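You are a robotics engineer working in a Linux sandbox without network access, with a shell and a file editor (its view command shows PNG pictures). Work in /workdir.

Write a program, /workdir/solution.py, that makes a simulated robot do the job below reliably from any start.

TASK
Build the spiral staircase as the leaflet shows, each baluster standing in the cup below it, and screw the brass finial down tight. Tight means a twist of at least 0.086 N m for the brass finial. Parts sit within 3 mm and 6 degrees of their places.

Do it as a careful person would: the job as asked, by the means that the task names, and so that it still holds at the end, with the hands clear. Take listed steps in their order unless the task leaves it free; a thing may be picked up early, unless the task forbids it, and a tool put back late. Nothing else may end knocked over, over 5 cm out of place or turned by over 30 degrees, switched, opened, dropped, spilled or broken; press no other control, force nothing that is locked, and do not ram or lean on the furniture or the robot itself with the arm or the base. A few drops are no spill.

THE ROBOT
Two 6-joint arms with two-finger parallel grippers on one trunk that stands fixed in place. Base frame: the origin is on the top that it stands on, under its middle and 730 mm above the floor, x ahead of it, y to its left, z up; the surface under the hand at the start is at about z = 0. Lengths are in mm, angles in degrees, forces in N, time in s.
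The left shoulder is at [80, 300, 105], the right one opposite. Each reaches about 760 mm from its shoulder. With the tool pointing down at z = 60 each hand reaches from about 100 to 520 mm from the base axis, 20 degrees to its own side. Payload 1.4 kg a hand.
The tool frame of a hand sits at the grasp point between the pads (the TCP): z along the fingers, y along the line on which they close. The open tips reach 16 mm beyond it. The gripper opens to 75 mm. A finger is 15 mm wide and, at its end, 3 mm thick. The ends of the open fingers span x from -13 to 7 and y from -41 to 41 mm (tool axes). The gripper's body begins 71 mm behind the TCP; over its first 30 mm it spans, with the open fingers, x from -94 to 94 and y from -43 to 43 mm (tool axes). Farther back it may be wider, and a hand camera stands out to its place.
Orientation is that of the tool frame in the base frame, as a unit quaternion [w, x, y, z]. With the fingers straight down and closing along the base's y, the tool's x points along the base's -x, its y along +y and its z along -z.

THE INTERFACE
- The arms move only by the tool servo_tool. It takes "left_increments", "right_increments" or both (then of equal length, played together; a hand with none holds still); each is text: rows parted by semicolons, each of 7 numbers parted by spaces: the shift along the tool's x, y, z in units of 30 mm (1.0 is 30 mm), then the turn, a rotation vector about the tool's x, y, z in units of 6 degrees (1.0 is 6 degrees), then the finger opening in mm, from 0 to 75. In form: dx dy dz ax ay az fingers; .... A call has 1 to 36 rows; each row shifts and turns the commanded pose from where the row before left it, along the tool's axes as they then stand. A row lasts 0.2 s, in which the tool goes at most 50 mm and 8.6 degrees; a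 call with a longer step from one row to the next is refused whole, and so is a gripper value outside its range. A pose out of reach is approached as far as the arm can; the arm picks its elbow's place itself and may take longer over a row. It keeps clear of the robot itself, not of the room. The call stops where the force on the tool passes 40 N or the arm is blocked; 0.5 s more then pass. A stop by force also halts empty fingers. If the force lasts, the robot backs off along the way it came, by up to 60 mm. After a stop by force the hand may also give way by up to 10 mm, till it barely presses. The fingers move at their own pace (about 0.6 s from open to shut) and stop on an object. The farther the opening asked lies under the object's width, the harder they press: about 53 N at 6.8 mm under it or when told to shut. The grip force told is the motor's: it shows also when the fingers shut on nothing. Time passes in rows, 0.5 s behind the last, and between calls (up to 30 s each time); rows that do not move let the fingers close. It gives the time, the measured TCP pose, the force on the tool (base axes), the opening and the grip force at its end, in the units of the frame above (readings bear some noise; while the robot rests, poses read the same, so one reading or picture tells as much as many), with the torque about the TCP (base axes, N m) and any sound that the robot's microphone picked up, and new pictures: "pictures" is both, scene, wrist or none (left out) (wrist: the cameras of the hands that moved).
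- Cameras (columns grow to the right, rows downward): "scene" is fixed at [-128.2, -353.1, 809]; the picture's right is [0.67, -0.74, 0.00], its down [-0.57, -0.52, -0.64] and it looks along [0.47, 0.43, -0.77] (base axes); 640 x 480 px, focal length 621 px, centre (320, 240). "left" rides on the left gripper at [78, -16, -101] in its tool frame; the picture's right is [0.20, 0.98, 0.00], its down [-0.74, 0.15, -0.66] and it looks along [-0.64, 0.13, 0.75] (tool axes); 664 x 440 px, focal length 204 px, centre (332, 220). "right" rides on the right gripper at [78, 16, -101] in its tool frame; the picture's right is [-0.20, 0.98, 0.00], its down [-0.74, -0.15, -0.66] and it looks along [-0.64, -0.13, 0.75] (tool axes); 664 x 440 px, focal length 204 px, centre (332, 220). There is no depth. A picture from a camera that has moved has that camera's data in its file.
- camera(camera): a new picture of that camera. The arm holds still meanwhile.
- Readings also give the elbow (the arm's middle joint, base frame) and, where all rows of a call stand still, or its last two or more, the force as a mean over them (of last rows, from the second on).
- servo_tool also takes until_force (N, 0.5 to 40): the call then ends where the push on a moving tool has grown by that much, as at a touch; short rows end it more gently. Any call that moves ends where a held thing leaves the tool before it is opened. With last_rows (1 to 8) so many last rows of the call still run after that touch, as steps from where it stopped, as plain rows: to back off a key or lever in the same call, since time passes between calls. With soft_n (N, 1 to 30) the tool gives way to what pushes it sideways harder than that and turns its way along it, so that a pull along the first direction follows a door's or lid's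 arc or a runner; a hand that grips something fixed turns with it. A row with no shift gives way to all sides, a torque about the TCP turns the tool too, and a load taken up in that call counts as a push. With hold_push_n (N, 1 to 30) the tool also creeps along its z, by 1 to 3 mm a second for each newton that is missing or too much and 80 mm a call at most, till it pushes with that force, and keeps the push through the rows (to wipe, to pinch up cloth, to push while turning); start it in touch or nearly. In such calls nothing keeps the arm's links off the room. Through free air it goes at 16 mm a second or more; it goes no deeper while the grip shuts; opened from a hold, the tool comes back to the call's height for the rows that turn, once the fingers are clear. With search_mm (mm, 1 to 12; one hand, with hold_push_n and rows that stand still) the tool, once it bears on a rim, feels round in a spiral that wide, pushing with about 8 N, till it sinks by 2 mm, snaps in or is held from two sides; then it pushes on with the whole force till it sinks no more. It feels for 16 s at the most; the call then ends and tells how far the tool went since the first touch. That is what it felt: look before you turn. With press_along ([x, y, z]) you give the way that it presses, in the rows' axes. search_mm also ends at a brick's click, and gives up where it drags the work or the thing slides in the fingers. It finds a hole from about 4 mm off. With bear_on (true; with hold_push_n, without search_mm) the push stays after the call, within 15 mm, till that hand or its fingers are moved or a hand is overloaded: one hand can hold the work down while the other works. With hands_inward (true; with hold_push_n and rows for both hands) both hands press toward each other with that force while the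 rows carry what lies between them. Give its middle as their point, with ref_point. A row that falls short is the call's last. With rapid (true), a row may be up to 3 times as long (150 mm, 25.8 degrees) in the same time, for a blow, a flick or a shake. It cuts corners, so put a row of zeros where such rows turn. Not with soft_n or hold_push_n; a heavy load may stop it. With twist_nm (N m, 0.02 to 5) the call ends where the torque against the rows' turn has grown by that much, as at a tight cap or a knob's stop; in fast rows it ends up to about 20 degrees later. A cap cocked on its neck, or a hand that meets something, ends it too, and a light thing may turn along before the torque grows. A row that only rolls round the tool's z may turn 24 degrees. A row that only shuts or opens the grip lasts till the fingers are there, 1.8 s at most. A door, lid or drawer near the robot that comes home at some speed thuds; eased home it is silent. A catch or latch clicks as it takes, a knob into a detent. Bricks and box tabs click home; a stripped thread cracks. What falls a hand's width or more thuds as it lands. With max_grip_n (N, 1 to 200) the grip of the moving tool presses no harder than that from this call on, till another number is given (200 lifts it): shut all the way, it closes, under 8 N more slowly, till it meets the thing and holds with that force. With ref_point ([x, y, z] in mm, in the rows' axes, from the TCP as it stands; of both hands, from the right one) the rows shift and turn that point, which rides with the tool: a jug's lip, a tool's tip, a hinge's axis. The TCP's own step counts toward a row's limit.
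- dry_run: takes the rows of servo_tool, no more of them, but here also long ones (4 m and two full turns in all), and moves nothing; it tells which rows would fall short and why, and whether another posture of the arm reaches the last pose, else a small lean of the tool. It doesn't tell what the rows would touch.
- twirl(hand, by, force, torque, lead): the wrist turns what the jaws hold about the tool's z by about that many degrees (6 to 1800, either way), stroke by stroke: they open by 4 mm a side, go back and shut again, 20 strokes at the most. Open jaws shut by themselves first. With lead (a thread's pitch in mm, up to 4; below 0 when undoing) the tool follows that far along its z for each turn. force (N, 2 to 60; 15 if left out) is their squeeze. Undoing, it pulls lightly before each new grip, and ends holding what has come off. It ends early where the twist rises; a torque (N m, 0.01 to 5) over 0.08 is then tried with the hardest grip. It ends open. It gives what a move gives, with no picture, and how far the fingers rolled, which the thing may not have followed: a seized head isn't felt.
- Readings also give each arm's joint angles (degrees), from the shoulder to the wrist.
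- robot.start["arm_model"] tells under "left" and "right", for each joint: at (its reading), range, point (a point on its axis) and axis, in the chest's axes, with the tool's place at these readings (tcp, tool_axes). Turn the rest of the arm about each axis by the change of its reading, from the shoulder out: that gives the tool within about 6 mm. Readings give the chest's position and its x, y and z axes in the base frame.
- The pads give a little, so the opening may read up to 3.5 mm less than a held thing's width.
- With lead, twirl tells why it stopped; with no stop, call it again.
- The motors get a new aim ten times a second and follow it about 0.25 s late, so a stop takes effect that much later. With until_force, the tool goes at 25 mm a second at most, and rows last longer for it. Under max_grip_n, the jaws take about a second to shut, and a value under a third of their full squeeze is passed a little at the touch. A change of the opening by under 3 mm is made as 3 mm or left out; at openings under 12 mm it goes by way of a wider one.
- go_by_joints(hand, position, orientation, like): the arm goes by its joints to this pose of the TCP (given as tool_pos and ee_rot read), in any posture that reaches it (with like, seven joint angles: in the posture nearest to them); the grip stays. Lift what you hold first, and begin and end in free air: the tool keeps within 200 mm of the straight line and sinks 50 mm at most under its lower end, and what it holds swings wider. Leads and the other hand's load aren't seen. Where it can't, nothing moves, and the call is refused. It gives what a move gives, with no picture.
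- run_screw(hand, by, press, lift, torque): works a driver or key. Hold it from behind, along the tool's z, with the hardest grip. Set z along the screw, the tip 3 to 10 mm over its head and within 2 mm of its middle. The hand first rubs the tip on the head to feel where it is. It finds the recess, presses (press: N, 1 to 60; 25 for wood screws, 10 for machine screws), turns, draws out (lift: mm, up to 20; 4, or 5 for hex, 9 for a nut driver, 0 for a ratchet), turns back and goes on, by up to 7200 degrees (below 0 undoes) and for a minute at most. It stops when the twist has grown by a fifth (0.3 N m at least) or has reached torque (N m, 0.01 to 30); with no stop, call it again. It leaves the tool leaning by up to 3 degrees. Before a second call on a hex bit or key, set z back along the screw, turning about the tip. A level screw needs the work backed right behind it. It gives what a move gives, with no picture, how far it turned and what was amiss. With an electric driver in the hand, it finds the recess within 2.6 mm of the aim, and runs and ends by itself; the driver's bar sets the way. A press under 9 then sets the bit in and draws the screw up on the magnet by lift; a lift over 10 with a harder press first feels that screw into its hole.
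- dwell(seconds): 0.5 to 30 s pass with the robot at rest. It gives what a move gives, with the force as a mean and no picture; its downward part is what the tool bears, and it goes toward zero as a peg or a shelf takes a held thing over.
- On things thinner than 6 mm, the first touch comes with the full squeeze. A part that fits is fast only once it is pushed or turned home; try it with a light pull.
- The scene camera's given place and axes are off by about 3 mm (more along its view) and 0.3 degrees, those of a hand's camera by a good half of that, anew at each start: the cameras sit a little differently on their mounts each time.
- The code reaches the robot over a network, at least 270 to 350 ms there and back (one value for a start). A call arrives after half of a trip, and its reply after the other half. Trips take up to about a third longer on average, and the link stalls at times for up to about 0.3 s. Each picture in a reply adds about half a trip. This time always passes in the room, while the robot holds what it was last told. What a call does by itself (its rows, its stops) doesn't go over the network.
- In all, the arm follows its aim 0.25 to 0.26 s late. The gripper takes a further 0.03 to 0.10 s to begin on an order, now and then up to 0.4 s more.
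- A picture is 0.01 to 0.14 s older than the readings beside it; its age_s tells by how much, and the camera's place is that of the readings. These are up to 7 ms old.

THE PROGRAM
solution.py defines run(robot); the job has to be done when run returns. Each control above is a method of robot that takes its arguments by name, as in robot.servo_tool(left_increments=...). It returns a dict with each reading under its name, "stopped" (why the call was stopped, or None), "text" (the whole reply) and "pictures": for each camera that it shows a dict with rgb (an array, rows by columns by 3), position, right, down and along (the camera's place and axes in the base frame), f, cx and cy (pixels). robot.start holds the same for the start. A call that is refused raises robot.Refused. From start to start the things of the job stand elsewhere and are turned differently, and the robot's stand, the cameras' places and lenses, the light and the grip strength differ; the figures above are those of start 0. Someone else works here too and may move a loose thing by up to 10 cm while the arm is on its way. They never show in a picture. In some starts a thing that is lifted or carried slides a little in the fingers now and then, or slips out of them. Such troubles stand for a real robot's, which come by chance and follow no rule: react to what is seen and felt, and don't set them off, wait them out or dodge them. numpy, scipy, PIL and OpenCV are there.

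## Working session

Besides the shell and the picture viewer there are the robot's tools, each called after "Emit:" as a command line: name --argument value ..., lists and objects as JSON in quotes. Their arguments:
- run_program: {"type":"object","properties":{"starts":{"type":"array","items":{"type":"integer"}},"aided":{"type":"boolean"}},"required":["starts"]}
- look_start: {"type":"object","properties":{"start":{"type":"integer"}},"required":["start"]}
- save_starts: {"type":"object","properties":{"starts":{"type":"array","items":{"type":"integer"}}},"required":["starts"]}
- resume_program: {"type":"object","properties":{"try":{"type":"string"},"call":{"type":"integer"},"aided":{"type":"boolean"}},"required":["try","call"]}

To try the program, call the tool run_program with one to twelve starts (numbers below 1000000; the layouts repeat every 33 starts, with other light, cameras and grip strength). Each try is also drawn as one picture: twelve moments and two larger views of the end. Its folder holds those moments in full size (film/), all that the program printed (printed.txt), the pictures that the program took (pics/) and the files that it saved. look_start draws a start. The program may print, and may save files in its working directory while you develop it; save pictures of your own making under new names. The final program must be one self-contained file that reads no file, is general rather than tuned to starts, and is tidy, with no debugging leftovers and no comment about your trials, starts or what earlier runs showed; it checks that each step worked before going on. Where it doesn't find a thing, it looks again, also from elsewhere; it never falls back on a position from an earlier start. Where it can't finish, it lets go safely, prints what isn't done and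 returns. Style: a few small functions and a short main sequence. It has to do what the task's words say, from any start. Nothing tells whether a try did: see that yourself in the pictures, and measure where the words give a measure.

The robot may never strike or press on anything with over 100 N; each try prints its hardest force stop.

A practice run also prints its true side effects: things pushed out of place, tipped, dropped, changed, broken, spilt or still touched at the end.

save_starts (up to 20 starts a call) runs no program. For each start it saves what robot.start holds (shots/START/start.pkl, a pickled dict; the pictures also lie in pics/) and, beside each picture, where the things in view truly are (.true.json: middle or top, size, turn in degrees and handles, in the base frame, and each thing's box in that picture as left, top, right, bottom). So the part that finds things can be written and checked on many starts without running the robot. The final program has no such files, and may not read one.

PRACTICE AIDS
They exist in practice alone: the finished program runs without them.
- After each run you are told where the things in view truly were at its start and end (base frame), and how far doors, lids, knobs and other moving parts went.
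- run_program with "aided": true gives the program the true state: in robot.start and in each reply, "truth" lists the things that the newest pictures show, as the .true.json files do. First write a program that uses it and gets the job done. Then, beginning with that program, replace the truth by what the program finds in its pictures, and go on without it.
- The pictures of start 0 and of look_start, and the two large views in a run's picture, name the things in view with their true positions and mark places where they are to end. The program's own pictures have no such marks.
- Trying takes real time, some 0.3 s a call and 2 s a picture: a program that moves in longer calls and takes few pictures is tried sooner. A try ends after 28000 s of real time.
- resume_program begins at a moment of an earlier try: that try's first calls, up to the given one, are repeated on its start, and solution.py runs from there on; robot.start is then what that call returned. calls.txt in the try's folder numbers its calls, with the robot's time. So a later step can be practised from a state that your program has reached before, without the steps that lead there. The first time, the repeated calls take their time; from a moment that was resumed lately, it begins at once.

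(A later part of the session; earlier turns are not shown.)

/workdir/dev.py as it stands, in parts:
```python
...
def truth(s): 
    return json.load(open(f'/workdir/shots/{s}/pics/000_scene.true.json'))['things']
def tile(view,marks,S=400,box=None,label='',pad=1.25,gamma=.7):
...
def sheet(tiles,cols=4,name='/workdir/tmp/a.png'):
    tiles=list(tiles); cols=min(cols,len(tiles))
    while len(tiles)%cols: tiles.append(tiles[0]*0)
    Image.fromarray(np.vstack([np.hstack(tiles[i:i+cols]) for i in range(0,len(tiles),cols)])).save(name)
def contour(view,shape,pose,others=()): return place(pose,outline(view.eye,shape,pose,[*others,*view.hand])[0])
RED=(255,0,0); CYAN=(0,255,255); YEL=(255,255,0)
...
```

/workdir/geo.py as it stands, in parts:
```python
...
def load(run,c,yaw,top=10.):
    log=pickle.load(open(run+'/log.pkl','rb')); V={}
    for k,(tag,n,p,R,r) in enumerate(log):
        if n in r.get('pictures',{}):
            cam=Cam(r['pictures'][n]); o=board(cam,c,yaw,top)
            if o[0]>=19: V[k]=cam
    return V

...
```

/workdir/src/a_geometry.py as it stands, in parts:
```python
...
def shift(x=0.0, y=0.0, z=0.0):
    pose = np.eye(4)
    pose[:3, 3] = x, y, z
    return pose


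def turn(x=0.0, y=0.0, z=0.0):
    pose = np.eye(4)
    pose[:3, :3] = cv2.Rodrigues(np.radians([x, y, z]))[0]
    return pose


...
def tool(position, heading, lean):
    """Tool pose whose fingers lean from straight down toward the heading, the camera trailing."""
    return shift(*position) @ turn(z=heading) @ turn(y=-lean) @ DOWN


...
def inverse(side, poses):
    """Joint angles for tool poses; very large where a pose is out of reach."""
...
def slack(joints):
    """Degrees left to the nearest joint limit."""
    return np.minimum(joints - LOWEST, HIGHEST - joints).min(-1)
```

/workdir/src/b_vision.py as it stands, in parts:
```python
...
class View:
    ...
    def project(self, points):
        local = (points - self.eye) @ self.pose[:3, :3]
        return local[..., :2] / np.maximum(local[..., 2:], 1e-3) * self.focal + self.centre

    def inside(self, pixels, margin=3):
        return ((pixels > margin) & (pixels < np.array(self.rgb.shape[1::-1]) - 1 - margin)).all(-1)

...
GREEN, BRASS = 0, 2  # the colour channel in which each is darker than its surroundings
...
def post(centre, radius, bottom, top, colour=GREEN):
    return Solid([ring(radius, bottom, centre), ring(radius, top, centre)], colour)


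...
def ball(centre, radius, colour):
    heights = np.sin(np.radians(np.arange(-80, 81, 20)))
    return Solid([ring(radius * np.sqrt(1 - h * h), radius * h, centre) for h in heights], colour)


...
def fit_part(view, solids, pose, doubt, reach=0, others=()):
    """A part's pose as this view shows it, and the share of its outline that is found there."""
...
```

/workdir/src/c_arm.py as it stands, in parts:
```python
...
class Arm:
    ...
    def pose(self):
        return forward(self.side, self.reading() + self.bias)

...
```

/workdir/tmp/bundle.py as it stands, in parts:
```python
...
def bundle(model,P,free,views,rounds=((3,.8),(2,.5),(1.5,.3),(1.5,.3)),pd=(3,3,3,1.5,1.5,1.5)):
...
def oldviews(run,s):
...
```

```bash
cd /workdir; cat src/b_vision.py src/b_zparts.py src/z_dev.py
```

```text
# ---------------------------------------------------------------- pictures

class View:
    """A picture together with the pose of the camera that took it."""

    def __init__(self, picture, pose=None, hand=()):
        self.rgb, self.hand = np.asarray(picture["rgb"], np.float32), hand
        self.focal, self.centre = picture["f"], np.array([picture["cx"], picture["cy"]]) - 0.5
        self.pose = camera_pose(picture) if pose is None else pose
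        red, green, blue = np.moveaxis(self.rgb, -1, 0)
        self.redness = (red - 2 * green + blue) / (red + green + blue + 20)
        red, green, blue = np.log(red + 8), np.log(green + 8), np.log(blue + 8)
        self.tints = np.dstack([0.7 * red + 1.5 * (red - green), 0.5 * blue + (blue - red)])

    @property
    def eye(self):
        return self.pose[:3, 3]

    def project(self, points):
        local = (points - self.eye) @ self.pose[:3, :3]
        return local[..., :2] / np.maximum(local[..., 2:], 1e-3) * self.focal + self.centre

    def inside(self, pixels, margin=3):
        return ((pixels > margin) & (pixels < np.array(self.rgb.shape[1::-1]) - 1 - margin)).all(-1)

    def on_level(self, pixels, level):
        """Where the pixels' rays meet the x-y plane of a pose."""
        rays = np.c_[(pixels - self.centre) / self.focal, np.ones(len(pixels))] @ self.pose[:3, :3].T
        drop = np.minimum(rays @ level[:3, 2], -1e-3)
        return self.eye + rays * ((level[:3, 3] - self.eye) @ level[:3, 2] / drop)[:, None]


def camera_pose(picture):
    u, _, vt = np.linalg.svd(np.array([picture["right"], picture["down"], picture["along"]]).T)
    pose = shift(*picture["position"])
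    pose[:3, :3] = u @ vt
    return pose


def sample(image, pixels):
    """Bilinear values of an image at any array of pixels; zero outside."""
    flat = np.clip(pixels.reshape(-1, 2), -9, 9999).astype(np.float32)
    grid = np.resize(flat, (len(flat) // 1000 + 1, 1000, 2))
    values = cv2.remap(image, grid, None, cv2.INTER_LINEAR)
    return values.reshape(-1, *image.shape[2:])[:len(flat)].reshape(pixels.shape[:-1] + image.shape[2:])


def blur(image, sigma):
    return cv2.GaussianBlur(image, (0, 0), sigma)


def align(view, pose, points, pixels, normals, prior, doubt, scale, outline=False):
    """Moves a pose so that its points project onto the lines through the pixels.

    doubt: how far the pose may be from the prior, as (x, y, z, turn x, turn y, turn z)."""
    weights = np.diag(np.append(0.25 / np.asarray(doubt, float), 1.0 if outline else 1e3) ** 2)
    halo = 0.0
    for _ in range(5):
        world = place(pose, points)
        local = (world - view.eye) @ view.pose[:3, :3]
        miss = ((view.project(world) - pixels) * normals).sum(1) + halo
        slope = np.c_[normals, -(normals * local[:, :2]).sum(1) / local[:, 2]] * (view.focal / local[:, 2:])
        slope = slope @ view.pose[:3, :3].T
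        slope = np.c_[slope, np.radians(np.cross(world - pose[:3, 3], slope)), np.ones(len(miss))]
        trust = slope.T / (1 + (miss / scale) ** 2) ** 2
        away = np.r_[pose[:3, 3] - prior[:3, 3], rotation(pose @ inv(prior)), halo]
        step = -np.linalg.solve(trust @ slope + weights, trust @ miss + weights @ away)
        pose = shift(*step[:3]) @ about(pose[:3, 3], turn(*step[3:6])) @ pose
        halo += step[6]
    return pose, miss


# ---------------------------------------------------------------- the tiled base (origin: foot of the pole)

TILE, DECK, POLE = 19.5, 14.0, 204.0


def lattice(half):
    i, j = np.mgrid[-half:half + 1, -half:half + 1].reshape(2, -1)
    return np.c_[i, j, 0 * i] * TILE


def tile_corners(view):
    """Pixels where two red and two white tiles meet."""
    grey = np.ascontiguousarray(view.rgb[..., 1])
    smooth = blur(np.log(grey + 10), 1.2)
    xx, yy, xy = (cv2.Sobel(smooth, cv2.CV_32F, *order) for order in ((2, 0), (0, 2), (1, 1)))
    saddle = xy ** 2 - xx * yy
    peaks = (saddle == cv2.dilate(saddle, np.ones((5, 5)))) & (saddle > 0.006)
    colourful = cv2.morphologyEx(blur(view.redness, 1), cv2.MORPH_GRADIENT, np.ones((9, 9))) > 0.022
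    pixels = np.argwhere(peaks & colourful)[:, ::-1].astype(np.float32)
    pixels = pixels[view.inside(pixels, 5)]
    if not len(pixels):
        return pixels
    pixels = cv2.cornerSubPix(grey, pixels.reshape(-1, 1, 2).copy(), (3, 3), (-1, -1), (3, 30, 0.01)).reshape(-1, 2)
    angles = np.arange(16) * np.pi / 8
    ring = sample(smooth, pixels[:, None] + 3 * np.c_[np.cos(angles), np.sin(angles)])
    symmetric = (ring[:, :8] - ring[:, 8:]).std(1) < 0.6 * ring.std(1)
    return pixels[symmetric & (sample(saddle, pixels) > 0.6 * ring.var(1))]


def match_tiles(view, corners, pose, grid, radii):
    """Fits a pose to the tile corners, spreading from its origin; also tells which grid points agree."""
    prior, agree = pose, np.zeros(len(grid), bool)
    for radius, scale in radii:
        gaps = norm(place(inv(pose), view.on_level(corners, pose))[None] - grid[:, None], axis=2)
        near = (gaps.min(1) < 0.3 * TILE) & (norm(grid, axis=1) < radius * TILE)
        if near.sum() < 4:
            break
        pose, miss = align(view, pose, grid[near].repeat(2, 0), corners[gaps.argmin(1)[near]].repeat(2, 0),
                           np.tile(np.eye(2), (near.sum(), 1)), prior, [8, 8, 8, 2, 2, 2], scale)
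        agree[:] = False
        agree[near] = norm(miss.reshape(-1, 2), axis=1) < 0.5
    return pose, agree


def track_base(view, expected):
    """The base's pose as a view shows it near where it is expected, and how many corners agree."""
    corners = tile_corners(view)
    if len(corners) < 4:
        return expected, 0
    pose, agree = match_tiles(view, corners, expected, lattice(3), [(5, 4), (5, 1.5), (5, 0.6), (5, 0.4)])
    return pose, agree.sum()


def find_base(view):
    """The base's pose, up to a half turn, where a view shows all four of its sides; else None."""
    corners = tile_corners(view)
    ground = view.on_level(corners, shift(z=DECK))
    offsets = ground[None] - ground[:, None]
    neighbours = abs(norm(offsets, axis=2) - TILE) < 3.5
    for seed in sorted(np.flatnonzero(neighbours.sum(1) == 4), key=lambda i: norm(ground[i] - view.eye))[:9:2]:
        yaw = np.degrees(np.angle(np.exp(4j * np.radians(bearing(offsets[seed, neighbours[seed]].T))).sum())) / 4
        pose, agree = match_tiles(view, corners, shift(*ground[seed]) @ turn(z=yaw), lattice(6),
                                  [(1.5, 4), (2.5, 2), (3.5, 1.5), (5, 1), (9, 1), (9, 0.5)])
        counts = np.lib.stride_tricks.sliding_window_view(agree.reshape(13, 13), (7, 7)).sum((2, 3)).ravel()
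        second, best = np.argsort(counts)[-2:]
        if counts[best] >= max(22, counts[second] + 1):
            pose = pose @ shift(*lattice(3)[best])
            even, odd = (sample(view.rgb[..., 1], view.project(place(pose, lattice(3)[::2] + [5, side, 0])))
                         for side in (5, -5))
            return track_base(view, pose @ turn(z=90 * (np.median(even - odd) < 0)))[0]
    return None


# ---------------------------------------------------------------- solids and their outlines

GREEN, BRASS = 0, 2  # the colour channel in which each is darker than its surroundings


class Solid:
    """The convex hull of some points. Without a colour it only hides what lies behind it."""

    def __init__(self, points, colour=None):
        hull = ConvexHull(np.reshape(points, (-1, 3)))
        self.colour, self.facets, self.corners = colour, hull.equations, hull.points[hull.vertices]
        self.planes = np.unique(hull.equations.round(5), axis=0)
        self.pairs = np.c_[np.arange(len(hull.simplices)).repeat(3), hull.neighbors.ravel()]
        self.edges = hull.points[hull.simplices[:, [[1, 2], [0, 2], [0, 1]]].reshape(-1, 2)]

    def outline(self, eye):
        """Points along the silhouette seen from eye, and their outward normals."""
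        facing = self.facets @ np.append(eye, 1) > 0
        starts, ends = np.moveaxis(self.edges[facing[self.pairs[:, 0]] & ~facing[self.pairs[:, 1]]], 1, 0)
        normals = unit(np.cross(ends - starts, starts - eye))
        normals *= np.sign(((starts - self.corners.mean(0)) * normals).sum(1))[:, None]
        lengths = norm(np.cross(ends - starts, unit(starts - eye)), axis=1)
        total = np.cumsum(lengths)
        marks = np.arange(1.0, total[-1], 2.5) if len(total) else total
        edge = np.searchsorted(total, marks)
        return ends[edge] + (starts - ends)[edge] * ((total[edge] - marks) / lengths[edge])[:, None], normals[edge]

    def hides(self, eye, points, margin=0.7):
        """Which points lie behind the solid or, if it is dark green, in front of it too."""
        rate = (points - eye) @ self.planes[:, :3].T
        time = (margin - self.planes @ np.append(eye, 1)) / np.where(abs(rate) < 1e-9, 1e-9, rate)
        enter, leave = np.where(rate < 0, time, 0).max(1), np.where(rate >= 0, time, 9).min(1)
        return (enter < leave) & ((enter < 1) | (self.colour == GREEN))


def ring(radius, z, centre=(0, 0, 0)):
    count = 24 if radius > 4 else 12
    return np.array([polar(radius * (1 + 3.3 / count ** 2), 360 * i / count, z) for i in range(count)]) + centre


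def post(centre, radius, bottom, top, colour=GREEN):
    return Solid([ring(radius, bottom, centre), ring(radius, top, centre)], colour)


def bar(start, end, radius):
    way = np.subtract(end, start)
    frame = shift(*start) @ turn(z=bearing(way)) @ turn(y=np.degrees(np.arccos(unit(way)[2])))
    return Solid(place(frame, [ring(radius, 0), ring(radius, norm(way))]), GREEN)


def ball(centre, radius, colour):
    heights = np.sin(np.radians(np.arange(-80, 81, 20)))
    return Solid([ring(radius * np.sqrt(1 - h * h), radius * h, centre) for h in heights], colour)


def box(xs, ys, zs, colour=None, pose=np.eye(4)):
    return Solid(place(pose, [(x, y, z) for x in xs for y in ys for z in zs]), colour)


def outline(eye, solids, pose, others=()):
    """The visible silhouette of a part in its own frame: points, normals and colours."""
    local, rows = place(inv(pose), eye), []
    for index, solid in enumerate(solids):
        if solid.colour is not None:
            points, normals = solid.outline(local)
            rows.append(np.c_[points, normals, np.full((len(points), 2), (solid.colour, index))])
    rows = np.vstack(rows)
    for index, solid in enumerate(solids):
        rows = rows[~solid.hides(local, rows[:, :3]) | (rows[:, 7] == index)]
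    for other_solids, other_pose in others:
        for solid in other_solids:
            rows = rows[~solid.hides(place(inv(other_pose), eye), place(inv(other_pose) @ pose, rows[:, :3]), 1.5)]
    return rows[:, :3], rows[:, 3:6], rows[:, 6].astype(int)


def image_normals(view, pose, points, normals):
    """Where outline points show in the picture, and the outward direction there."""
    world, normals = place(pose, points), normals @ pose[:3, :3].T
    return view.project(world), unit(normals @ view.pose[:3, :2])


def edge_support(view, pixels, outward, colours):
    """How well the picture turns from the part's colour to another across each outline point."""
    inner, outer = (sample(view.tints, pixels + side * outward) for side in (-1.1, 1.1))
    rise = np.where(colours == GREEN, outer[..., 0] - inner[..., 0], outer[..., 1] - inner[..., 1])
    return np.clip(rise / 0.4, -0.5, 1) * view.inside(pixels)


def slide(view, pose, points, normals, colours, reach):
    """Shifts a pose across the line of sight, by up to reach mm, to where its outline fits best."""
    middle = place(pose, points.mean(0))
    sight = middle - view.eye
    across = unit(np.cross(sight, view.pose[:3, 1]))
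    steps = np.arange(-1, 1.001, 1 / np.ceil(reach * view.focal / (sight @ view.pose[:3, 2]) / 1.2)) * reach
    moves = np.stack(np.meshgrid(steps, steps), -1).reshape(-1, 2) @ [across, unit(np.cross(sight, across))]
    outward = image_normals(view, pose, points, normals)[1]
    support = edge_support(view, view.project(place(pose, points) + moves[:, None]), outward, colours).mean(1)
    return shift(*moves[np.argmax(support - 0.04 * (norm(moves, axis=1) / reach) ** 2)]) @ pose


def find_edges(view, pixels, outward, colours, reach):
    """For each outline point, the nearest step from dark to bright along its normal."""
    steps = np.arange(-reach - 0.75, reach + 0.76, 0.25)
    line = pixels[:, None] + outward[:, None] * steps[:, None]
    tangent = outward[:, None, ::-1] * [1, -1]
    profile = sum(sample(view.rgb, line + tangent * aside) for aside in (-0.7, 0, 0.7)) / 3
    profile = profile[np.arange(len(pixels)), :, colours]
    rise = profile[:, 6:] - profile[:, :-6]
    contrast, steps = rise / (profile[:, 6:] + profile[:, :-6] + 12), steps[3:-3]
    peak = np.argmax(np.minimum(contrast, 0.15 + 0.4 * contrast) * np.exp(-0.5 * (steps / reach) ** 2), 1)
    weight = np.where(abs(steps - steps[peak][:, None]) < 1.1, np.maximum(rise, 0) ** 3, 0)
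    found = pixels + outward * (weight @ steps / (weight.sum(1) + 1e-6))[:, None]
    return found, (contrast[np.arange(len(pixels)), peak] > 0.08) & view.inside(pixels, reach + 1)


def fit_part(view, solids, pose, doubt, reach=0, others=()):
    """A part's pose as this view shows it, and the share of its outline that is found there."""
    prior, share, others = pose, 0.0, [*others, *view.hand]
    for stage, search in enumerate((3, 2.5, 2, 1.5, 1.5, 1.2)):
        if stage % 2 == 0:
            points, normals, colours = outline(view.eye, solids, pose, others)
            if view.inside(view.project(place(pose, points))).sum() < 8:
                return prior, 0.0
        if stage == 0 and reach:
            pose = slide(view, pose, points, normals, colours, reach)
        pixels, outward = image_normals(view, pose, points, normals)
        found, used = find_edges(view, pixels, outward, colours, search)
        pose, miss = align(view, pose, points[used], found[used], outward[used], prior, doubt, 0.6 * search, True)
        share = (abs(miss) < 0.5).sum() / max(view.inside(pixels).sum(), 0.6 * len(points))
    return pose, share


# ---------------------------------------------------------------- the parts (origin: bottom of the bore) and the hand

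REACH, RISE = 61.0, 17.0  # from the pole to a baluster; from one tread to the next


def plate(last):
    angles = np.linspace(-4, last, 6)
    return Solid([(polar(68, a, z), polar(2, a, z)) for a in angles for z in (13, RISE)])


def baluster(angle, bottom):
    foot = polar(REACH, angle, 0)
    return [post(foot, 1.73, bottom, 72), ball(foot + [0, 0, 73.4], 2.4, GREEN)]


STEP = [post((0, 0, 0), 8.85, 0, RISE), box((8, 54.9), (-1.5, 1.5), (1.3, 13), GREEN),
        bar((REACH, 0, 70.6), (55.8, -24.7, 57.1), 1.46), *baluster(0, 1.5)]
TREAD = [*STEP, plate(34.5), post(polar(REACH, 30, 0), 4.55, RISE, 20.3)]
SPINDLE = [Solid([ring(2.9, 0), ring(2.9, POLE - 1.2), ring(1.7, POLE)], BRASS)]
TIP = [Solid([ring(2.9, POLE - 30), ring(2.9, POLE - 1.2), ring(1.7, POLE)], BRASS)]


def hand_solids(opening):
    """The fingers and the gripper's body, in the tool's frame."""
    sections = [(16, -6, 0, 3), (-12, -24, 0, 8), (-45, -50, 3, 22), (-71, -72, 3, 25)]
    fingers = [Solid([(x, side * (opening / 2 + y), z) for z, back, inner, outer in sections
                      for x in (back, 7) for y in (inner, outer)]) for side in (1, -1)]
    return [*fingers, box((-98, 9), (-45, 45), (-102, -68))]


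import pickle,time,traceback
np.set_printoptions(precision=2,suppress=True,linewidth=170)
LOG=[]
class Rec:
    "records every call"
    def __init__(s,r): s.r=r; s.start=r.start; s.Refused=r.Refused; s.n=0; s.last=r.start
    def __getattr__(s,k):
        def f(**kw):
            out=getattr(s.r,k)(**kw); s.n+=1; s.last=out
            if 'truth' in out and out['truth']: s.truth=out['truth']
            if out.get('stopped') or any('reach' in x for x in out): print('  !!',s.n,k,out.get('stopped'),[x for x in out if 'reach' in x])
            return out
        return f
def keep(tag,view,**more):
    LOG.append(dict(tag=tag,pic=dict(rgb=view.rgb.astype('uint8'),f=view.focal,cx=view.centre[0]+.5,cy=view.centre[1]+.5),pose=view.pose.copy(),**more))
    if view.hand: LOG[-1].update(hand=view.hand[0][1],op=2*abs(view.hand[0][0][0].corners[:,1]).min())
def things(tr,name): return [t for t in (tr['things'] if isinstance(tr,dict) else tr) if name in t['name']]
def run(robot):
    t0=time.time()
    try: test(Rec(robot))
    except Exception: traceback.print_exc()
    print('real s',round(time.time()-t0)); pickle.dump(LOG,open('log.pkl','wb'))
```

```bash
cd /workdir; cat expbase.py exp7.py dev.py mk.sh; cat tmp/dry.py
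```

```text
def setup(robot,right=True):
    L,R=Arm(robot,'left'),Arm(robot,'right')
    t=things(robot.start['truth'],'base')[0]; base=shift(*t['centre'][:2],DECK)@turn(z=t['yaw']); S=[]
    for arm in (L,R)[:1+right]:
        arm.anchor(); p=arm.pose()[:3,3]; root=np.array([60,300*arm.side,0]); out=bearing(p-root)
        arm.follow(arm.line(tool([*p[:2],140],0,5))); arm.follow(arm.line(tool([*p[:2],270],out,38),25))
        out=bearing(base[:3,3]-root); d=norm((base[:3,3]-root)[:2])
        for back,side,z,head,lean in ((150,0,230,0,25),(130,-50,190,-10,20),(130,50,190,10,20),(130,0,260,0,36)):
            arm.settle(arm.swing(arm.solve(tool(root+polar(d-back,out,z)+polar(side,out+90,0),out+head,lean))))
            v=arm.look(); B=find_base(v); keep('cal',v)
            if B is not None:
                if B[:3,0]@base[:3,0]<0: B=B@turn(z=180)
                S.append((arm,arm.reading(),inv(v.pose)@B))
        arm.follow(arm.swing(arm.solve(tool([230,300*arm.side,250],0,35))))
    est,err=calibrate([L,R],S,base); print('base',est[:2,3],bearing(est[:3,0]),'true',base[:2,3],'err',err,'\nbias',L.bias,R.bias)
    return L,R,est
def gap(v,shape,pose,base,tag,oth=()):
    "part in the pole's frame as seen by one view"
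    T,s2=fit_part(v,shape,pose,[4,4,4,1,1,1],10,oth)
    B,n=track_base(v,base); B=B if n>=12 else base
    top=B@shift(z=POLE); o=[*oth,(shape,T)]
    P,s0=fit_part(v,TIP,B,[4,4,4,.01,.01,.01],10,o)
    P,s1=fit_part(v,[Solid(SPINDLE[0].corners-[0,0,POLE],BRASS)],P@shift(z=POLE),[3,3,2,.4,.4,.01],0,o); keep(tag,v,P=P@shift(z=-POLE),T=T,T0=pose,B=B)
    rel=shift(*-P[:3,3])@T; rel=turn(*-np.cross([0,0,1],P[:3,2])*57.3)@rel; u=unit(P[:3,3]-v.eye); n_=unit(np.cross(u,[0,0,1]))
    print('  ',tag,'n',n,'share %.2f %.2f %.2f'%(s0,s1,s2),'d',rel[:3,3],'lat %.2f tilt %.2f'%(rel[:3,3]@n_,rel[:3,2]@n_*57.3),'pole',P[:3,3]-place(base,[0,0,POLE]))
    return rel,n_
def fuse(E):
    N=np.array([n[:2] for _,n in E]); d=np.linalg.solve(N,[r[:3,3]@n for r,n in E]); a=np.linalg.solve(N,[r[:3,2]@n for r,n in E])
    return np.r_[d,E[1][0][2,3]],np.degrees([-a[1],a[0],0])
def test(robot):
    L,R,base=setup(robot)
    part=shift(355.6,-2.7,5)@turn(z=-90)
    G=tool(polar(REACH,-3.5,62),78,40)   # tool in the tread frame
    L.opening=30
    L.follow(L.swing(L.solve(tool([250,40,240],-30,35)))); L.settle(L.swing(L.solve(shift(z=70)@part@G)))
    for h,reach in ((30,18),(0,6)):
        v=L.look(); part,sh=fit_part(v,TREAD,part,[4,4,4,.5,.5,2],reach); keep('pick',v,T=part); print('part',part[:3,3],rotation(part),sh)
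        L.settle(L.line(shift(z=h)@part@G))
    held=inv(L.pose())@part
    print('err',(L.pose()-L.goal())[:3,3],'width',L.grip(0,40))
    L.tremble(L.line(shift(z=25)@L.goal(),2.5)); L.follow(L.line(shift(z=70)@L.goal()))
    v=L.look(); T,sh=fit_part(v,TREAD,L.pose()@held,[3,3,3,.5,.5,1],6); keep('held',v,T=T); held=inv(L.pose())@T
    print('in hand',(G@held)[:3,3],rotation(G@held),sh,L.width())
    top=lambda h,a=-106: shift(*base[:2,3],DECK+POLE+h)@turn(z=a)
    L.follow(L.swing(L.solve(shift(-50,-30,15)@top(10)@inv(held)))); L.settle(L.line(top(12)@inv(held)))
    R.settle(R.swing(R.solve(tool([345,-110,235],15,45))))
    both=lambda tag:fuse([gap(a.look(),TREAD,L.pose()@held,base,tag+a.name[0],[(hand_solids(3),L.pose())] if a is R else []) for a in (L,R)])
    for h in (5,4,4,4):
        d,tilt=both('top'); print('d',d,'tilt',tilt,'lag',(L.pose()-L.goal())[:3,3])
        if norm(d[:2])<.7 and d[2]<6: break
        L.settle([L.solve(shift(*([0,0,h]-d))@about((L.pose()@held)[:3,3],turn(*-tilt))@L.pose())])
    L.tremble(L.line(shift(z=-d[2]-9)@L.goal(),1.)); lag=(L.pose()-L.goal())[:3,3]; print('lag',lag,L.reply['left_contact_force'])
    print(both('on'))
    if lag[2]>4: return
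    R.follow(R.swing(R.solve(tool([310,-140,220],25,35))))
    def state(tag):
        print(tag,'lag',(L.pose()-L.goal())[:3,3],L.reply['left_contact_force'],L.width(),[(t['centre'],t['yaw'],t['tilt']) for t in things(robot.truth,'base')])
        for a in (R,L):
            v=a.look(); B,n=track_base(v,base); T,sh=fit_part(v,TREAD,L.pose()@held,[3,3,3,1,1,1],8,[(hand_solids(3),L.pose())]); keep(tag+a.name[0],v,T=T,B=B)
            print('  ',a.name,n,'base',(inv(base)@B)[:3,3],rotation(inv(base)@B),'tread',(inv(B)@T)[:3,3],rotation(inv(B)@T),round(sh,2))
        return inv(B)@T
    for i in range(3):
        L.tremble(L.line(shift(z=-50)@L.goal(),4.)); rel=state('down')
    axis=(L.goal()@held)[:3,3]; g=L.goal(); a=-75-bearing(rel[:3,0]); dz=rel[2,3]-8
    L.tremble(list(L.solve([shift(z=-dz*t)@about(axis,turn(z=a*t))@g for t in np.linspace(0,1,25)[1:]]))); rel=state('turned')
    L.settle([L.solve(about(axis,turn(z=-75-bearing(rel[:3,0])))@shift(z=6-rel[2,3])@L.goal())]); rel=state('aimed')
    L.tremble(L.line(shift(z=-rel[2,3]-2)@L.goal(),1.)); rel=state('seated')
    L.grip(20); L.follow(L.line(L.goal()@shift(z=-50))); v=L.look(); B,n=track_base(v,base); T,sh=fit_part(v,TREAD,B@turn(z=-75),[2,2,2,1,1,2],4); keep('free',v,T=T)
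    print('free',n,(inv(B)@T)[:3,3],rotation(inv(B)@T),sh)
import sys,glob,pickle,json,time
from PIL import Image
for _f in sorted(glob.glob('/workdir/src/[a-y]_*.py')): exec(compile(open(_f).read(),_f,'exec'))
np.set_printoptions(precision=2,suppress=True,linewidth=180)
def truth(s): 
    return json.load(open(f'/workdir/shots/{s}/pics/000_scene.true.json'))['things']
def tile(view,marks,S=400,box=None,label='',pad=1.25,gamma=.7):
    "marks: list of (world points or pixels, colour)"
    U=[(view.project(m) if m.shape[-1]==3 else m,c) for m,c in marks]
    if box is None:
        u=U[0][0]; lo,hi=np.clip(u.min(0),0,None),np.minimum(u.max(0),view.rgb.shape[1::-1]); w=max((hi-lo).max(),10)*pad+6; o=(lo+hi)/2-w/2
    else: o=np.array(box[:2],float); w=box[2]
    z=S/w
    im=cv2.warpAffine(view.rgb,np.array([[z,0,-o[0]*z],[0,z,-o[1]*z]]),(S,S),flags=cv2.INTER_CUBIC)/255.
    im=np.ascontiguousarray((np.clip(im/max(np.percentile(im,99),.1),0,1)**gamma*255).astype('uint8'))
    for u,c in U:
        if c is not None:
            for p in np.clip((u-o)*z,-99,9999): cv2.circle(im,(int(round(p[0])),int(round(p[1]))),1,c,-1)
    if view.focal<300: im=np.ascontiguousarray(im[::-1,::-1])
    cv2.putText(im,str(label),(4,14),0,.5,(0,0,255),1); return im
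def sheet(tiles,cols=4,name='/workdir/tmp/a.png'):
    tiles=list(tiles); cols=min(cols,len(tiles))
    while len(tiles)%cols: tiles.append(tiles[0]*0)
    Image.fromarray(np.vstack([np.hstack(tiles[i:i+cols]) for i in range(0,len(tiles),cols)])).save(name)
def contour(view,shape,pose,others=()): return place(pose,outline(view.eye,shape,pose,[*others,*view.hand])[0])
RED=(255,0,0); CYAN=(0,255,255); YEL=(255,255,0)
def logs(run):
    L=pickle.load(open(glob.glob('/workdir/runs/%s*'%run)[0]+'/log.pkl','rb'))
    for e in L:
        if 'pic' in e: e['view']=View(e['pic'],e['pose'],[(hand_solids(e['op']),e['hand'])] if 'hand' in e else ())
    return L
#!/bin/sh
cd /workdir; cat src/[a-z]_*.py "$@" > solution.py
# offline reach check: perfect arm, start pictures returned for every look
import sys,pickle,json; sys.path.insert(0,'.')
G={}; exec(compile(open('solution.py').read(),'solution.py','exec'),G); np=G['np']
class R:
    Refused=Exception
    def __init__(s):
        s.start=pickle.load(open('shots/%s/start.pkl'%sys.argv[1],'rb')); s.start['truth']=json.load(open('shots/%s/pics/000_scene.true.json'%sys.argv[1])); s.start['stopped']=None
    def __getattr__(s,k): return lambda **kw: s.start
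A=G['Arm']; r0=A.reading
A.reading=lambda s:s.aim if hasattr(s,'aim') else r0(s)
f0=A.follow
def follow(s,path,**k):
    m=G['slack'](np.array(path)).min()
    if m<1: print('SLACK',m,np.array(path)[-1])
    P=G['forward'](s.side,[s.aim,*path])
    for d in np.linalg.inv(P[:-1])@P[1:]: assert np.linalg.norm(d[:3,3])<50 and np.linalg.norm(G['rotation'](d))<8.6,'row too long'
    return f0(s,path,**k)
A.follow=follow
G['find_base']=lambda v:None; G['track_base']=lambda v,B:(B,0); G['fit_part']=lambda v,s,p,*a,**k:(p,1.); G['calibrate']=lambda a,s,b:(b,0)
G['print']=lambda *a,**k:None
G['test'](G['Rec'](R())); print('ok')
```

View /workdir/start0/pics/000_scene.png

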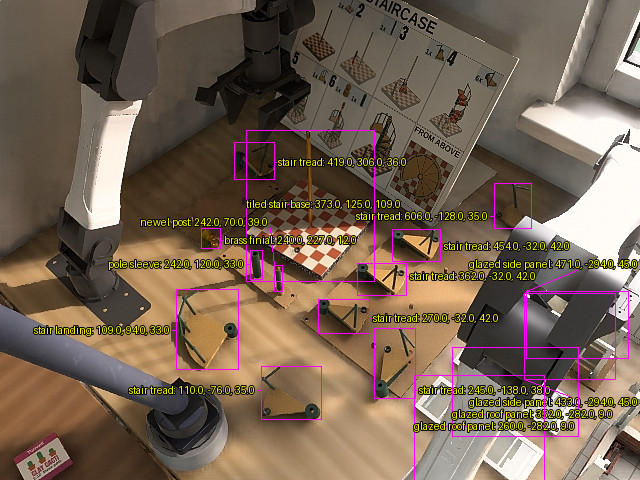

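```bash
cd /workdir
python3 - <<'E'
exec(open('dev.py').read())
for s in range(33):
    T=truth(s)
    b=[t for t in T if 'base' in t['name']][0]
    f=[t for t in T if 'finial' in t['name']]
    print(s,'base',b['centre'][:2],b['yaw'],'| finial',[(t['centre'],t.get('yaw'),t.get('tilt')) for t in f])
print(truth(0))
E
ls runs; ls runs/013*
```

```text
0 base [373.0, 125.0] -83.0 | finial [([240.0, 227.0, 12.0], -90.0, 115)]
1 base [376.0, 416.0] 90.0 | finial [([236.0, 627.0, 11.0], 82.0, 111)]
2 base [359.0, 420.0] -83.0 | finial [([203.0, 581.0, 9.0], 21.0, 93)]
3 base [386.0, 533.0] -70.0 | finial [([151.0, 454.0, 9.0], -165.0, 93)]
4 base [354.0, 216.0] -97.0 | finial [([482.0, 155.0, 9.0], 27.0, 93)]
5 base [400.0, 507.0] -88.0 | finial [([133.0, 670.0, 9.0], -153.0, 93)]
6 base [366.0, 136.0] -89.0 | finial [([271.0, -34.0, 14.0], -43.0, 93)]
7 base [396.0, 115.0] -91.0 | finial [([322.0, 278.0, 14.0], 153.0, 93)]
8 base [390.0, 130.0] -77.0 | finial [([266.0, 313.0, 14.0], 67.0, 98)]
9 base [376.0, 112.0] -98.0 | finial [([161.0, -18.0, 9.0], 116.0, 93)]
10 base [413.0, 134.0] -88.0 | finial [([124.0, 1.0, 9.0], -127.0, 93)]
11 base [398.0, 123.0] -69.0 | finial [([309.0, 257.0, 14.0], 95.0, 93)]
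12 base [407.0, 122.0] -175.0 | finial [([138.0, -29.0, 9.0], -141.0, 93)]
13 base [379.0, 104.0] -93.0 | finial [([136.0, 111.0, 9.0], 104.0, 93)]
14 base [389.0, 121.0] -90.0 | finial [([188.0, -19.0, 9.0], -161.0, 93)]
15 base [412.0, 124.0] -93.0 | finial [([291.0, 225.0, 12.0], -93.0, 115)]
16 base [393.0, 116.0] -82.0 | finial [([195.0, 218.0, 9.0], 48.0, 93)]
17 base [366.0, 165.0] -89.0 | finial [([149.0, 190.0, 9.0], 113.0, 93)]
18 base [402.0, 122.0] -3.0 | finial [([295.0, 59.0, 9.0], -36.0, 93)]
19 base [408.0, 125.0] -81.0 | finial [([237.0, 27.0, 10.0], 110.0, 104)]
20 base [389.0, 128.0] -93.0 | finial [([165.0, 260.0, 9.0], 5.0, 93)]
21 base [393.0, 122.0] -103.0 | finial [([168.0, 189.0, 9.0], 124.0, 93)]
22 base [360.0, 107.0] -84.0 | finial [([167.0, 10.0, 9.0], 92.0, 93)]
23 base [405.0, 135.0] 173.0 | finial [([166.0, 167.0, 9.0], 14.0, 93)]
24 base [354.0, 100.0] -89.0 | finial [([141.0, 162.0, 9.0], 82.0, 93)]
25 base [357.0, 325.0] 180.0 | finial [([340.0, 76.0, 14.0], -4.0, 93)]
26 base [304.0, 113.0] -167.0 | finial [([221.0, 364.0, 9.0], 67.0, 93)]
27 base [360.0, 329.0] -83.0 | finial [([134.0, 216.0, 9.0], 82.0, 93)]
28 base [418.0, 139.0] 86.0 | finial [([282.0, 225.0, 12.0], -105.0, 115)]
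29 base [376.0, 129.0] -89.0 | finial [([339.0, -57.0, 14.0], 154.0, 93)]
30 base [348.0, 243.0] -87.0 | finial [([184.0, 290.0, 9.0], -71.0, 93)]
31 base [392.0, 116.0] -101.0 | finial [([345.0, -77.0, 14.0], 163.0, 93)]
32 base [398.0, 315.0] -94.0 | finial [([360.0, 460.0, 14.0], 142.0, 93)]
[{'name': 'tiled stair base', 'centre': [373.0, 125.0, 109.0], 'size': [156.0, 156.0, 218.0], 'yaw': -83.0, 'tilt': 0, 'foot_top_z': [0.0, 218.0], 'box': [246, 130, 374, 281]}, {'name': 'stair tread', 'centre': [270.0, -32.0, 42.0], 'size': [77.0, 65.0, 73.0], 'yaw': -90.0, 'tilt': 0, 'foot_top_z': [5.0, 78.0], 'box': [318, 299, 369, 333]}, {'name': 'stair tread', 'centre': [245.0, -138.0, 38.0], 'size': [77.0, 65.0, 73.0], 'yaw': -1.0, 'tilt': 18, 'foot_top_z': [-8.0, 85.0], 'box': [374, 328, 415, 398]}, {'name': 'stair tread', 'centre': [362.0, -32.0, 42.0], 'size': [77.0, 65.0, 73.0], 'yaw': -90.0, 'tilt': 0, 'foot_top_z': [5.0, 78.0], 'box': [357, 263, 406, 295]}, {'name': 'stair tread', 'centre': [110.0, -76.0, 35.0], 'size': [77.0, 65.0, 73.0], 'yaw': 100.0, 'tilt': 17, 'foot_top_z': [-11.0, 80.0], 'box': [261, 366, 321, 419]}, {'name': 'stair tread', 'centre': [454.0, -32.0, 42.0], 'size': [77.0, 65.0, 73.0], 'yaw': -90.0, 'tilt': 0, 'foot_top_z': [5.0, 78.0], 'box': [392, 229, 440, 261]}, {'name': 'stair tread', 'centre': [606.0, -128.0, 35.0], 'size': [77.0, 65.0, 73.0], 'yaw': 47.0, 'tilt': 17, 'foot_top_z': [-11.0, 80.0], 'box': [494, 183, 531, 228]}, {'name': 'stair tread', 'centre': [419.0, 306.0, 36.0], 'size': [77.0, 65.0, 73.0], 'yaw': -98.0, 'tilt': 23, 'foot_top_z': [-11.0, 83.0], 'box': [234, 142, 274, 179]}, {'name': 'stair landing', 'centre': [109.0, 94.0, 33.0], 'size': [77.0, 94.0, 73.0], 'yaw': 107.0, 'tilt': 11, 'foot_top_z': [-12.0, 78.0], 'box': [176, 289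, 238, 369]}, {'name': 'pole sleeve', 'centre': [242.0, 120.0, 33.0], 'size': [13.0, 13.0, 56.0], 'yaw': -90.0, 'tilt': 0, 'foot_top_z': [5.0, 61.0], 'box': [250, 250, 262, 279]}, {'name': 'newel post', 'centre': [242.0, 70.0, 39.0], 'size': [9.0, 9.0, 68.0], 'yaw': -90.0, 'tilt': 0, 'foot_top_z': [5.0, 73.0], 'box': [274, 265, 282, 291]}, {'name': 'brass finial', 'centre': [240.0, 227.0, 12.0], 'size': [18.0, 18.0, 34.0], 'yaw': -90.0, 'tilt': 115, 'foot_top_z': [-4.0, 27.0], 'box': [201, 228, 220, 248]}, {'name': 'glazed side panel', 'centre': [433.0, -294.0, 45.0], 'size': [140.0, 4.0, 80.0], 'yaw': -90.0, 'tilt': 0, 'foot_top_z': [5.0, 85.0], 'box': [524, 293, 615, 379]}, {'name': 'glazed side panel', 'centre': [471.0, -294.0, 45.0], 'size': [140.0, 4.0, 80.0], 'yaw': -90.0, 'tilt': 0, 'foot_top_z': [5.0, 85.0], 'box': [526, 291, 628, 358]}, {'name': 'glazed roof panel', 'centre': [352.0, -282.0, 9.0], 'size': [164.0, 62.0, 17.0], 'yaw': -90.0, 'tilt': 0, 'foot_top_z': [0.0, 17.0], 'box': [452, 347, 578, 436]}, {'name': 'glazed roof panel', 'centre': [260.0, -282.0, 9.0], 'size': [164.0, 62.0, 17.0], 'yaw': -90.0, 'tilt': 0, 'foot_top_z': [0.0, 17.0], 'box': [414, 375, 544, 480]}]
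003_start1
004_start7
005_start11
006_start1
007_start22
008_start22
009_start22
010_start22
011_start0
012_start0
013_start0
calls.txt
film
film.png
log.pkl
pics
printed.txt
solution.py
```

```bash
cd /workdir; cat tmp/bundle.py; python3 - <<'E'
exec(open('dev.py').read())
L=pickle.load(open('runs/006_start1/log.pkl','rb'))
print(type(L),len(L))
for i,e in enumerate(L[:80]):
    print(i,{k:(v if isinstance(v,(str,int,float)) else type(v).__name__) for k,v in e.items()} if isinstance(e,dict) else [type(x) for x in e])
E
```

```text
def sdist(view,pts,pix):
    u=view.project(pts); h=u[cv2.convexHull(u.astype('float32'),returnPoints=False).ravel()]
    t=unit(np.roll(h,-1,0)-h); n=np.c_[t[:,1],-t[:,0]]; n*=np.sign(((h-h.mean(0))*n).sum(1))[:,None]
    return (pix@n.T-(h*n).sum(1)).max(1)
def bundle(model,P,free,views,rounds=((3,.8),(2,.5),(1.5,.3),(1.5,.3)),pd=(3,3,3,1.5,1.5,1.5)):
    "views: list of [view,pose,others]"
    for reach,sc in rounds:
        S=model(P); obs=[]
        for v,T,oth in views:
            o=[]
            for i,s in enumerate(S):
                if s.colour is None: continue
                pts,nr,col=outline(v.eye,[s],T,[*oth,*v.hand,(S[:i]+S[i+1:],T)])
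                if len(pts)==0: continue
                px,ow=image_normals(v,T,pts,nr); f,u=find_edges(v,px,ow,col,reach)
                if u.any(): o.append((i,f[u]))
            obs.append(o)
        def rv_(k,S,x):
            v,T,_=views[k]; T=shift(*x[:3])@T@turn(*x[3:6])
            return np.r_[np.concatenate([sdist(v,place(T,S[i].corners),f)-x[6] for i,f in obs[k]]),x[:6]/pd*.3,x[6]*2]
        n=len(free); X=np.zeros((len(views),7)); p0=np.array([P[k] for k in free],float); p=p0.copy()
        for it in range(6):
            mk=lambda p:model(dict(P,**dict(zip(free,p)))); S0=mk(p); Sd=[mk(p+.02*np.eye(n)[j]) for j in range(n)]
            N=n+7*len(views); A=np.eye(N)*1e-3; b=np.zeros(N); A[:n,:n]+=np.eye(n)*.05; allr=[]
            for k in range(len(views)):
                r=rv_(k,S0,X[k]); J=np.array([(rv_(k,s,X[k])-r)/.02 for s in Sd]+[(rv_(k,S0,X[k]+.02*np.eye(7)[j])-r)/.02 for j in range(7)]).T
                w=1/(1+(r/sc)**2); ix=np.r_[:n,n+7*k:n+7*k+7]; A[np.ix_(ix,ix)]+=J.T*w@J; b[ix]+=J.T*w@r; allr.append(r)
            d=-np.linalg.solve(A,b); p+=d[:n]; X+=d[n:].reshape(-1,7)
        P=dict(P,**dict(zip(free,p)))
        for k,x in enumerate(X): views[k][1]=shift(*x[:3])@views[k][1]@turn(*x[3:6])
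    sd=np.sqrt(np.diag(inv(A)))[:n]*.25
    print('med',np.median(abs(np.concatenate(allr))).round(3),'halo',X[:,6].round(2)); print(' '.join('%s=%.2f(%.2f)'%(k,P[k],s) for k,s in zip(free,sd)))
    return P
def oldviews(run,s):
    t=[t for t in truth(s) if 'base' in t['name']][0]; B0=shift(*t['centre'][:2],14)@turn(z=t['yaw']); V={}; corr=np.eye(4)
    for k,(tag,n,p,R,r) in enumerate(pickle.load(open(glob.glob('runs/%s*'%run)[0]+'/log.pkl','rb'))):
        if n in r.get('pictures',{}):
            v=View(r['pictures'][n]); H=from_reading(r[n+'_tool_pos'],r[n+'_ee_rot']); B=find_base(v); good=B is not None
            if good:
                if B[:3,0]@B0[:3,0]<0: B=B@turn(z=180)
                corr=inv(v.pose)@B0@inv(B)@v.pose
            M=inv(H)@v.pose; v.pose=v.pose@corr; v.hand=[(hand_solids(r[n+'_opening']),v.pose@inv(M))]; v.good=good; V[k]=v
    return V,B0
<class 'list'> 22
0 [<class 'str'>, <class 'str'>, <class 'numpy.ndarray'>, <class 'numpy.ndarray'>, <class 'dict'>]
1 [<class 'str'>, <class 'str'>, <class 'numpy.ndarray'>, <class 'numpy.ndarray'>, <class 'dict'>]
2 [<class 'str'>, <class 'str'>, <class 'numpy.ndarray'>, <class 'numpy.ndarray'>, <class 'dict'>]
3 [<class 'str'>, <class 'str'>, <class 'numpy.ndarray'>, <class 'numpy.ndarray'>, <class 'dict'>]
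4 [<class 'str'>, <class 'str'>, <class 'numpy.ndarray'>, <class 'numpy.ndarray'>, <class 'dict'>]
5 [<class 'str'>, <class 'str'>, <class 'numpy.ndarray'>, <class 'numpy.ndarray'>, <class 'dict'>]
6 [<class 'str'>, <class 'str'>, <class 'numpy.ndarray'>, <class 'numpy.ndarray'>, <class 'dict'>]
7 [<class 'str'>, <class 'str'>, <class 'numpy.ndarray'>, <class 'numpy.ndarray'>, <class 'dict'>]
8 [<class 'str'>, <class 'str'>, <class 'numpy.ndarray'>, <class 'numpy.ndarray'>, <class 'dict'>]
9 [<class 'str'>, <class 'str'>, <class 'numpy.ndarray'>, <class 'numpy.ndarray'>, <class 'dict'>]
10 [<class 'str'>, <class 'str'>, <class 'numpy.ndarray'>, <class 'numpy.ndarray'>, <class 'dict'>]
11 [<class 'str'>, <class 'str'>, <class 'numpy.ndarray'>, <class 'numpy.ndarray'>, <class 'dict'>]
12 [<class 'str'>, <class 'str'>, <class 'numpy.ndarray'>, <class 'numpy.ndarray'>, <class 'dict'>]
13 [<class 'str'>, <class 'str'>, <class 'numpy.ndarray'>, <class 'numpy.ndarray'>, <class 'dict'>]
14 [<class 'str'>, <class 'str'>, <class 'numpy.ndarray'>, <class 'numpy.ndarray'>, <class 'dict'>]
15 [<class 'str'>, <class 'str'>, <class 'numpy.ndarray'>, <class 'numpy.ndarray'>, <class 'dict'>]
16 [<class 'str'>, <class 'str'>, <class 'numpy.ndarray'>, <class 'numpy.ndarray'>, <class 'dict'>]
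17 [<class 'str'>, <class 'str'>, <class 'numpy.ndarray'>, <class 'numpy.ndarray'>, <class 'dict'>]
18 [<class 'str'>, <class 'str'>, <class 'numpy.ndarray'>, <class 'numpy.ndarray'>, <class 'dict'>]
19 [<class 'str'>, <class 'str'>, <class 'numpy.ndarray'>, <class 'numpy.ndarray'>, <class 'dict'>]
20 [<class 'str'>, <class 'str'>, <class 'numpy.ndarray'>, <class 'numpy.ndarray'>, <class 'dict'>]
21 [<class 'str'>, <class 'str'>, <class 'numpy.ndarray'>, <class 'numpy.ndarray'>, <class 'dict'>]
```

```bash
cd /workdir; python3 - <<'E'
exec(open('dev.py').read()); exec(open('tmp/bundle.py').read())
V,B0=oldviews('006',1)
L=pickle.load(open('runs/006_start1/log.pkl','rb'))
f=[t for t in truth(1) if 'finial' in t['name']][0]; c=np.array(f['centre'])
T=[]
for k,v in V.items():
    d=norm(v.eye-c); u=v.project(c[None])
    if v.inside(u,10).all() and d<330 and (c-v.eye)@v.pose[:3,2]>0:
        print(k,L[k][0],d,u); w=70*204/d
        T.append(tile(v,[],400,box=(u[0,0]-w/2,u[0,1]-w/2,w),label=k))
sheet(T,4)
E
```

```text
1 a 231.85209385142437 [[415.46  56.91]]
6 a 244.32473992665868 [[525.15 118.77]]
7 a 224.24170817130712 [[463.36  49.86]]
8 a 282.6628484332925 [[562.34 117.11]]
9 a 305.04861219644334 [[629.74 133.58]]
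```

View /workdir/tmp/a.png

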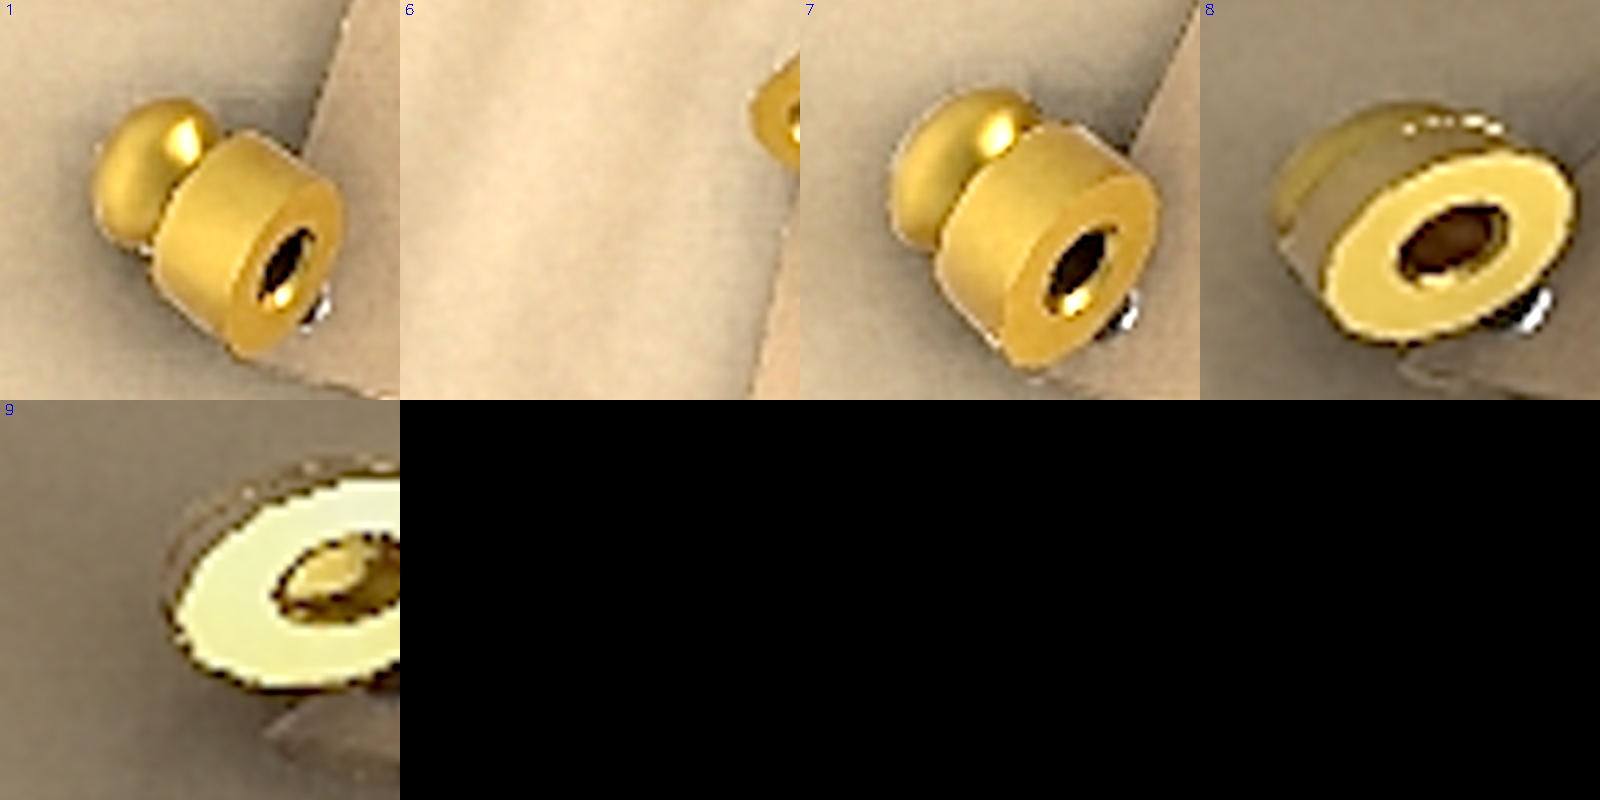

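```bash
cd /workdir; python3 - <<'E'
exec(open('dev.py').read()); exec(open('tmp/bundle.py').read())
V,B0=oldviews('006',1)
def model(P): return [post((0,0,0),P['r'],0,P['h'],BRASS),ball((0,0,P['z']),P['b'],BRASS)]
P=dict(r=9,h=14,z=26,b=8)
T0=shift(236,627,11)@turn(z=82)@turn(y=111)@shift(z=-17)
views=[]
for k in (1,7,8):
    T,s=fit_part(V[k],model(P),T0,[3,3,3,3,3,3],12); print(k,s,(inv(T0)@T)[:3,3]); views.append([V[k],T,[]])
P=bundle(model,P,['h','z','b'],views,pd=(3,3,3,2,2,2))
sheet([tile(v,[(contour(v,model(P),T),RED)]) for v,T,_ in views])
for r in (290,340,400):
  for lean in (45,60,75,85):
    h=np.arange(-120,121,2)
    ok=slack(inverse(1,[tool([60+r,300,222],a,lean) for a in h]))>3
    print(r,lean,h[ok].min(),h[ok].max(),ok.sum()*2)
E
```

```text
Traceback (most recent call last):
  File "<stdin>", line 8, in <module>
  File "<stdin>", line 3, in model
  File "/workdir/src/b_vision.py", line 198, in ball
    return Solid([ring(radius * np.sqrt(1 - h * h), radius * h, centre) for h in heights], colour)
  File "/workdir/src/b_vision.py", line 155, in __init__
    hull = ConvexHull(np.reshape(points, (-1, 3)))
                      ~~~~~~~~~~^^^^^^^^^^^^^^^^^
ValueError: setting an array element with a sequence. The requested array has an inhomogeneous shape after 1 dimensions. The detected shape was (9,) + inhomogeneous part.
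```

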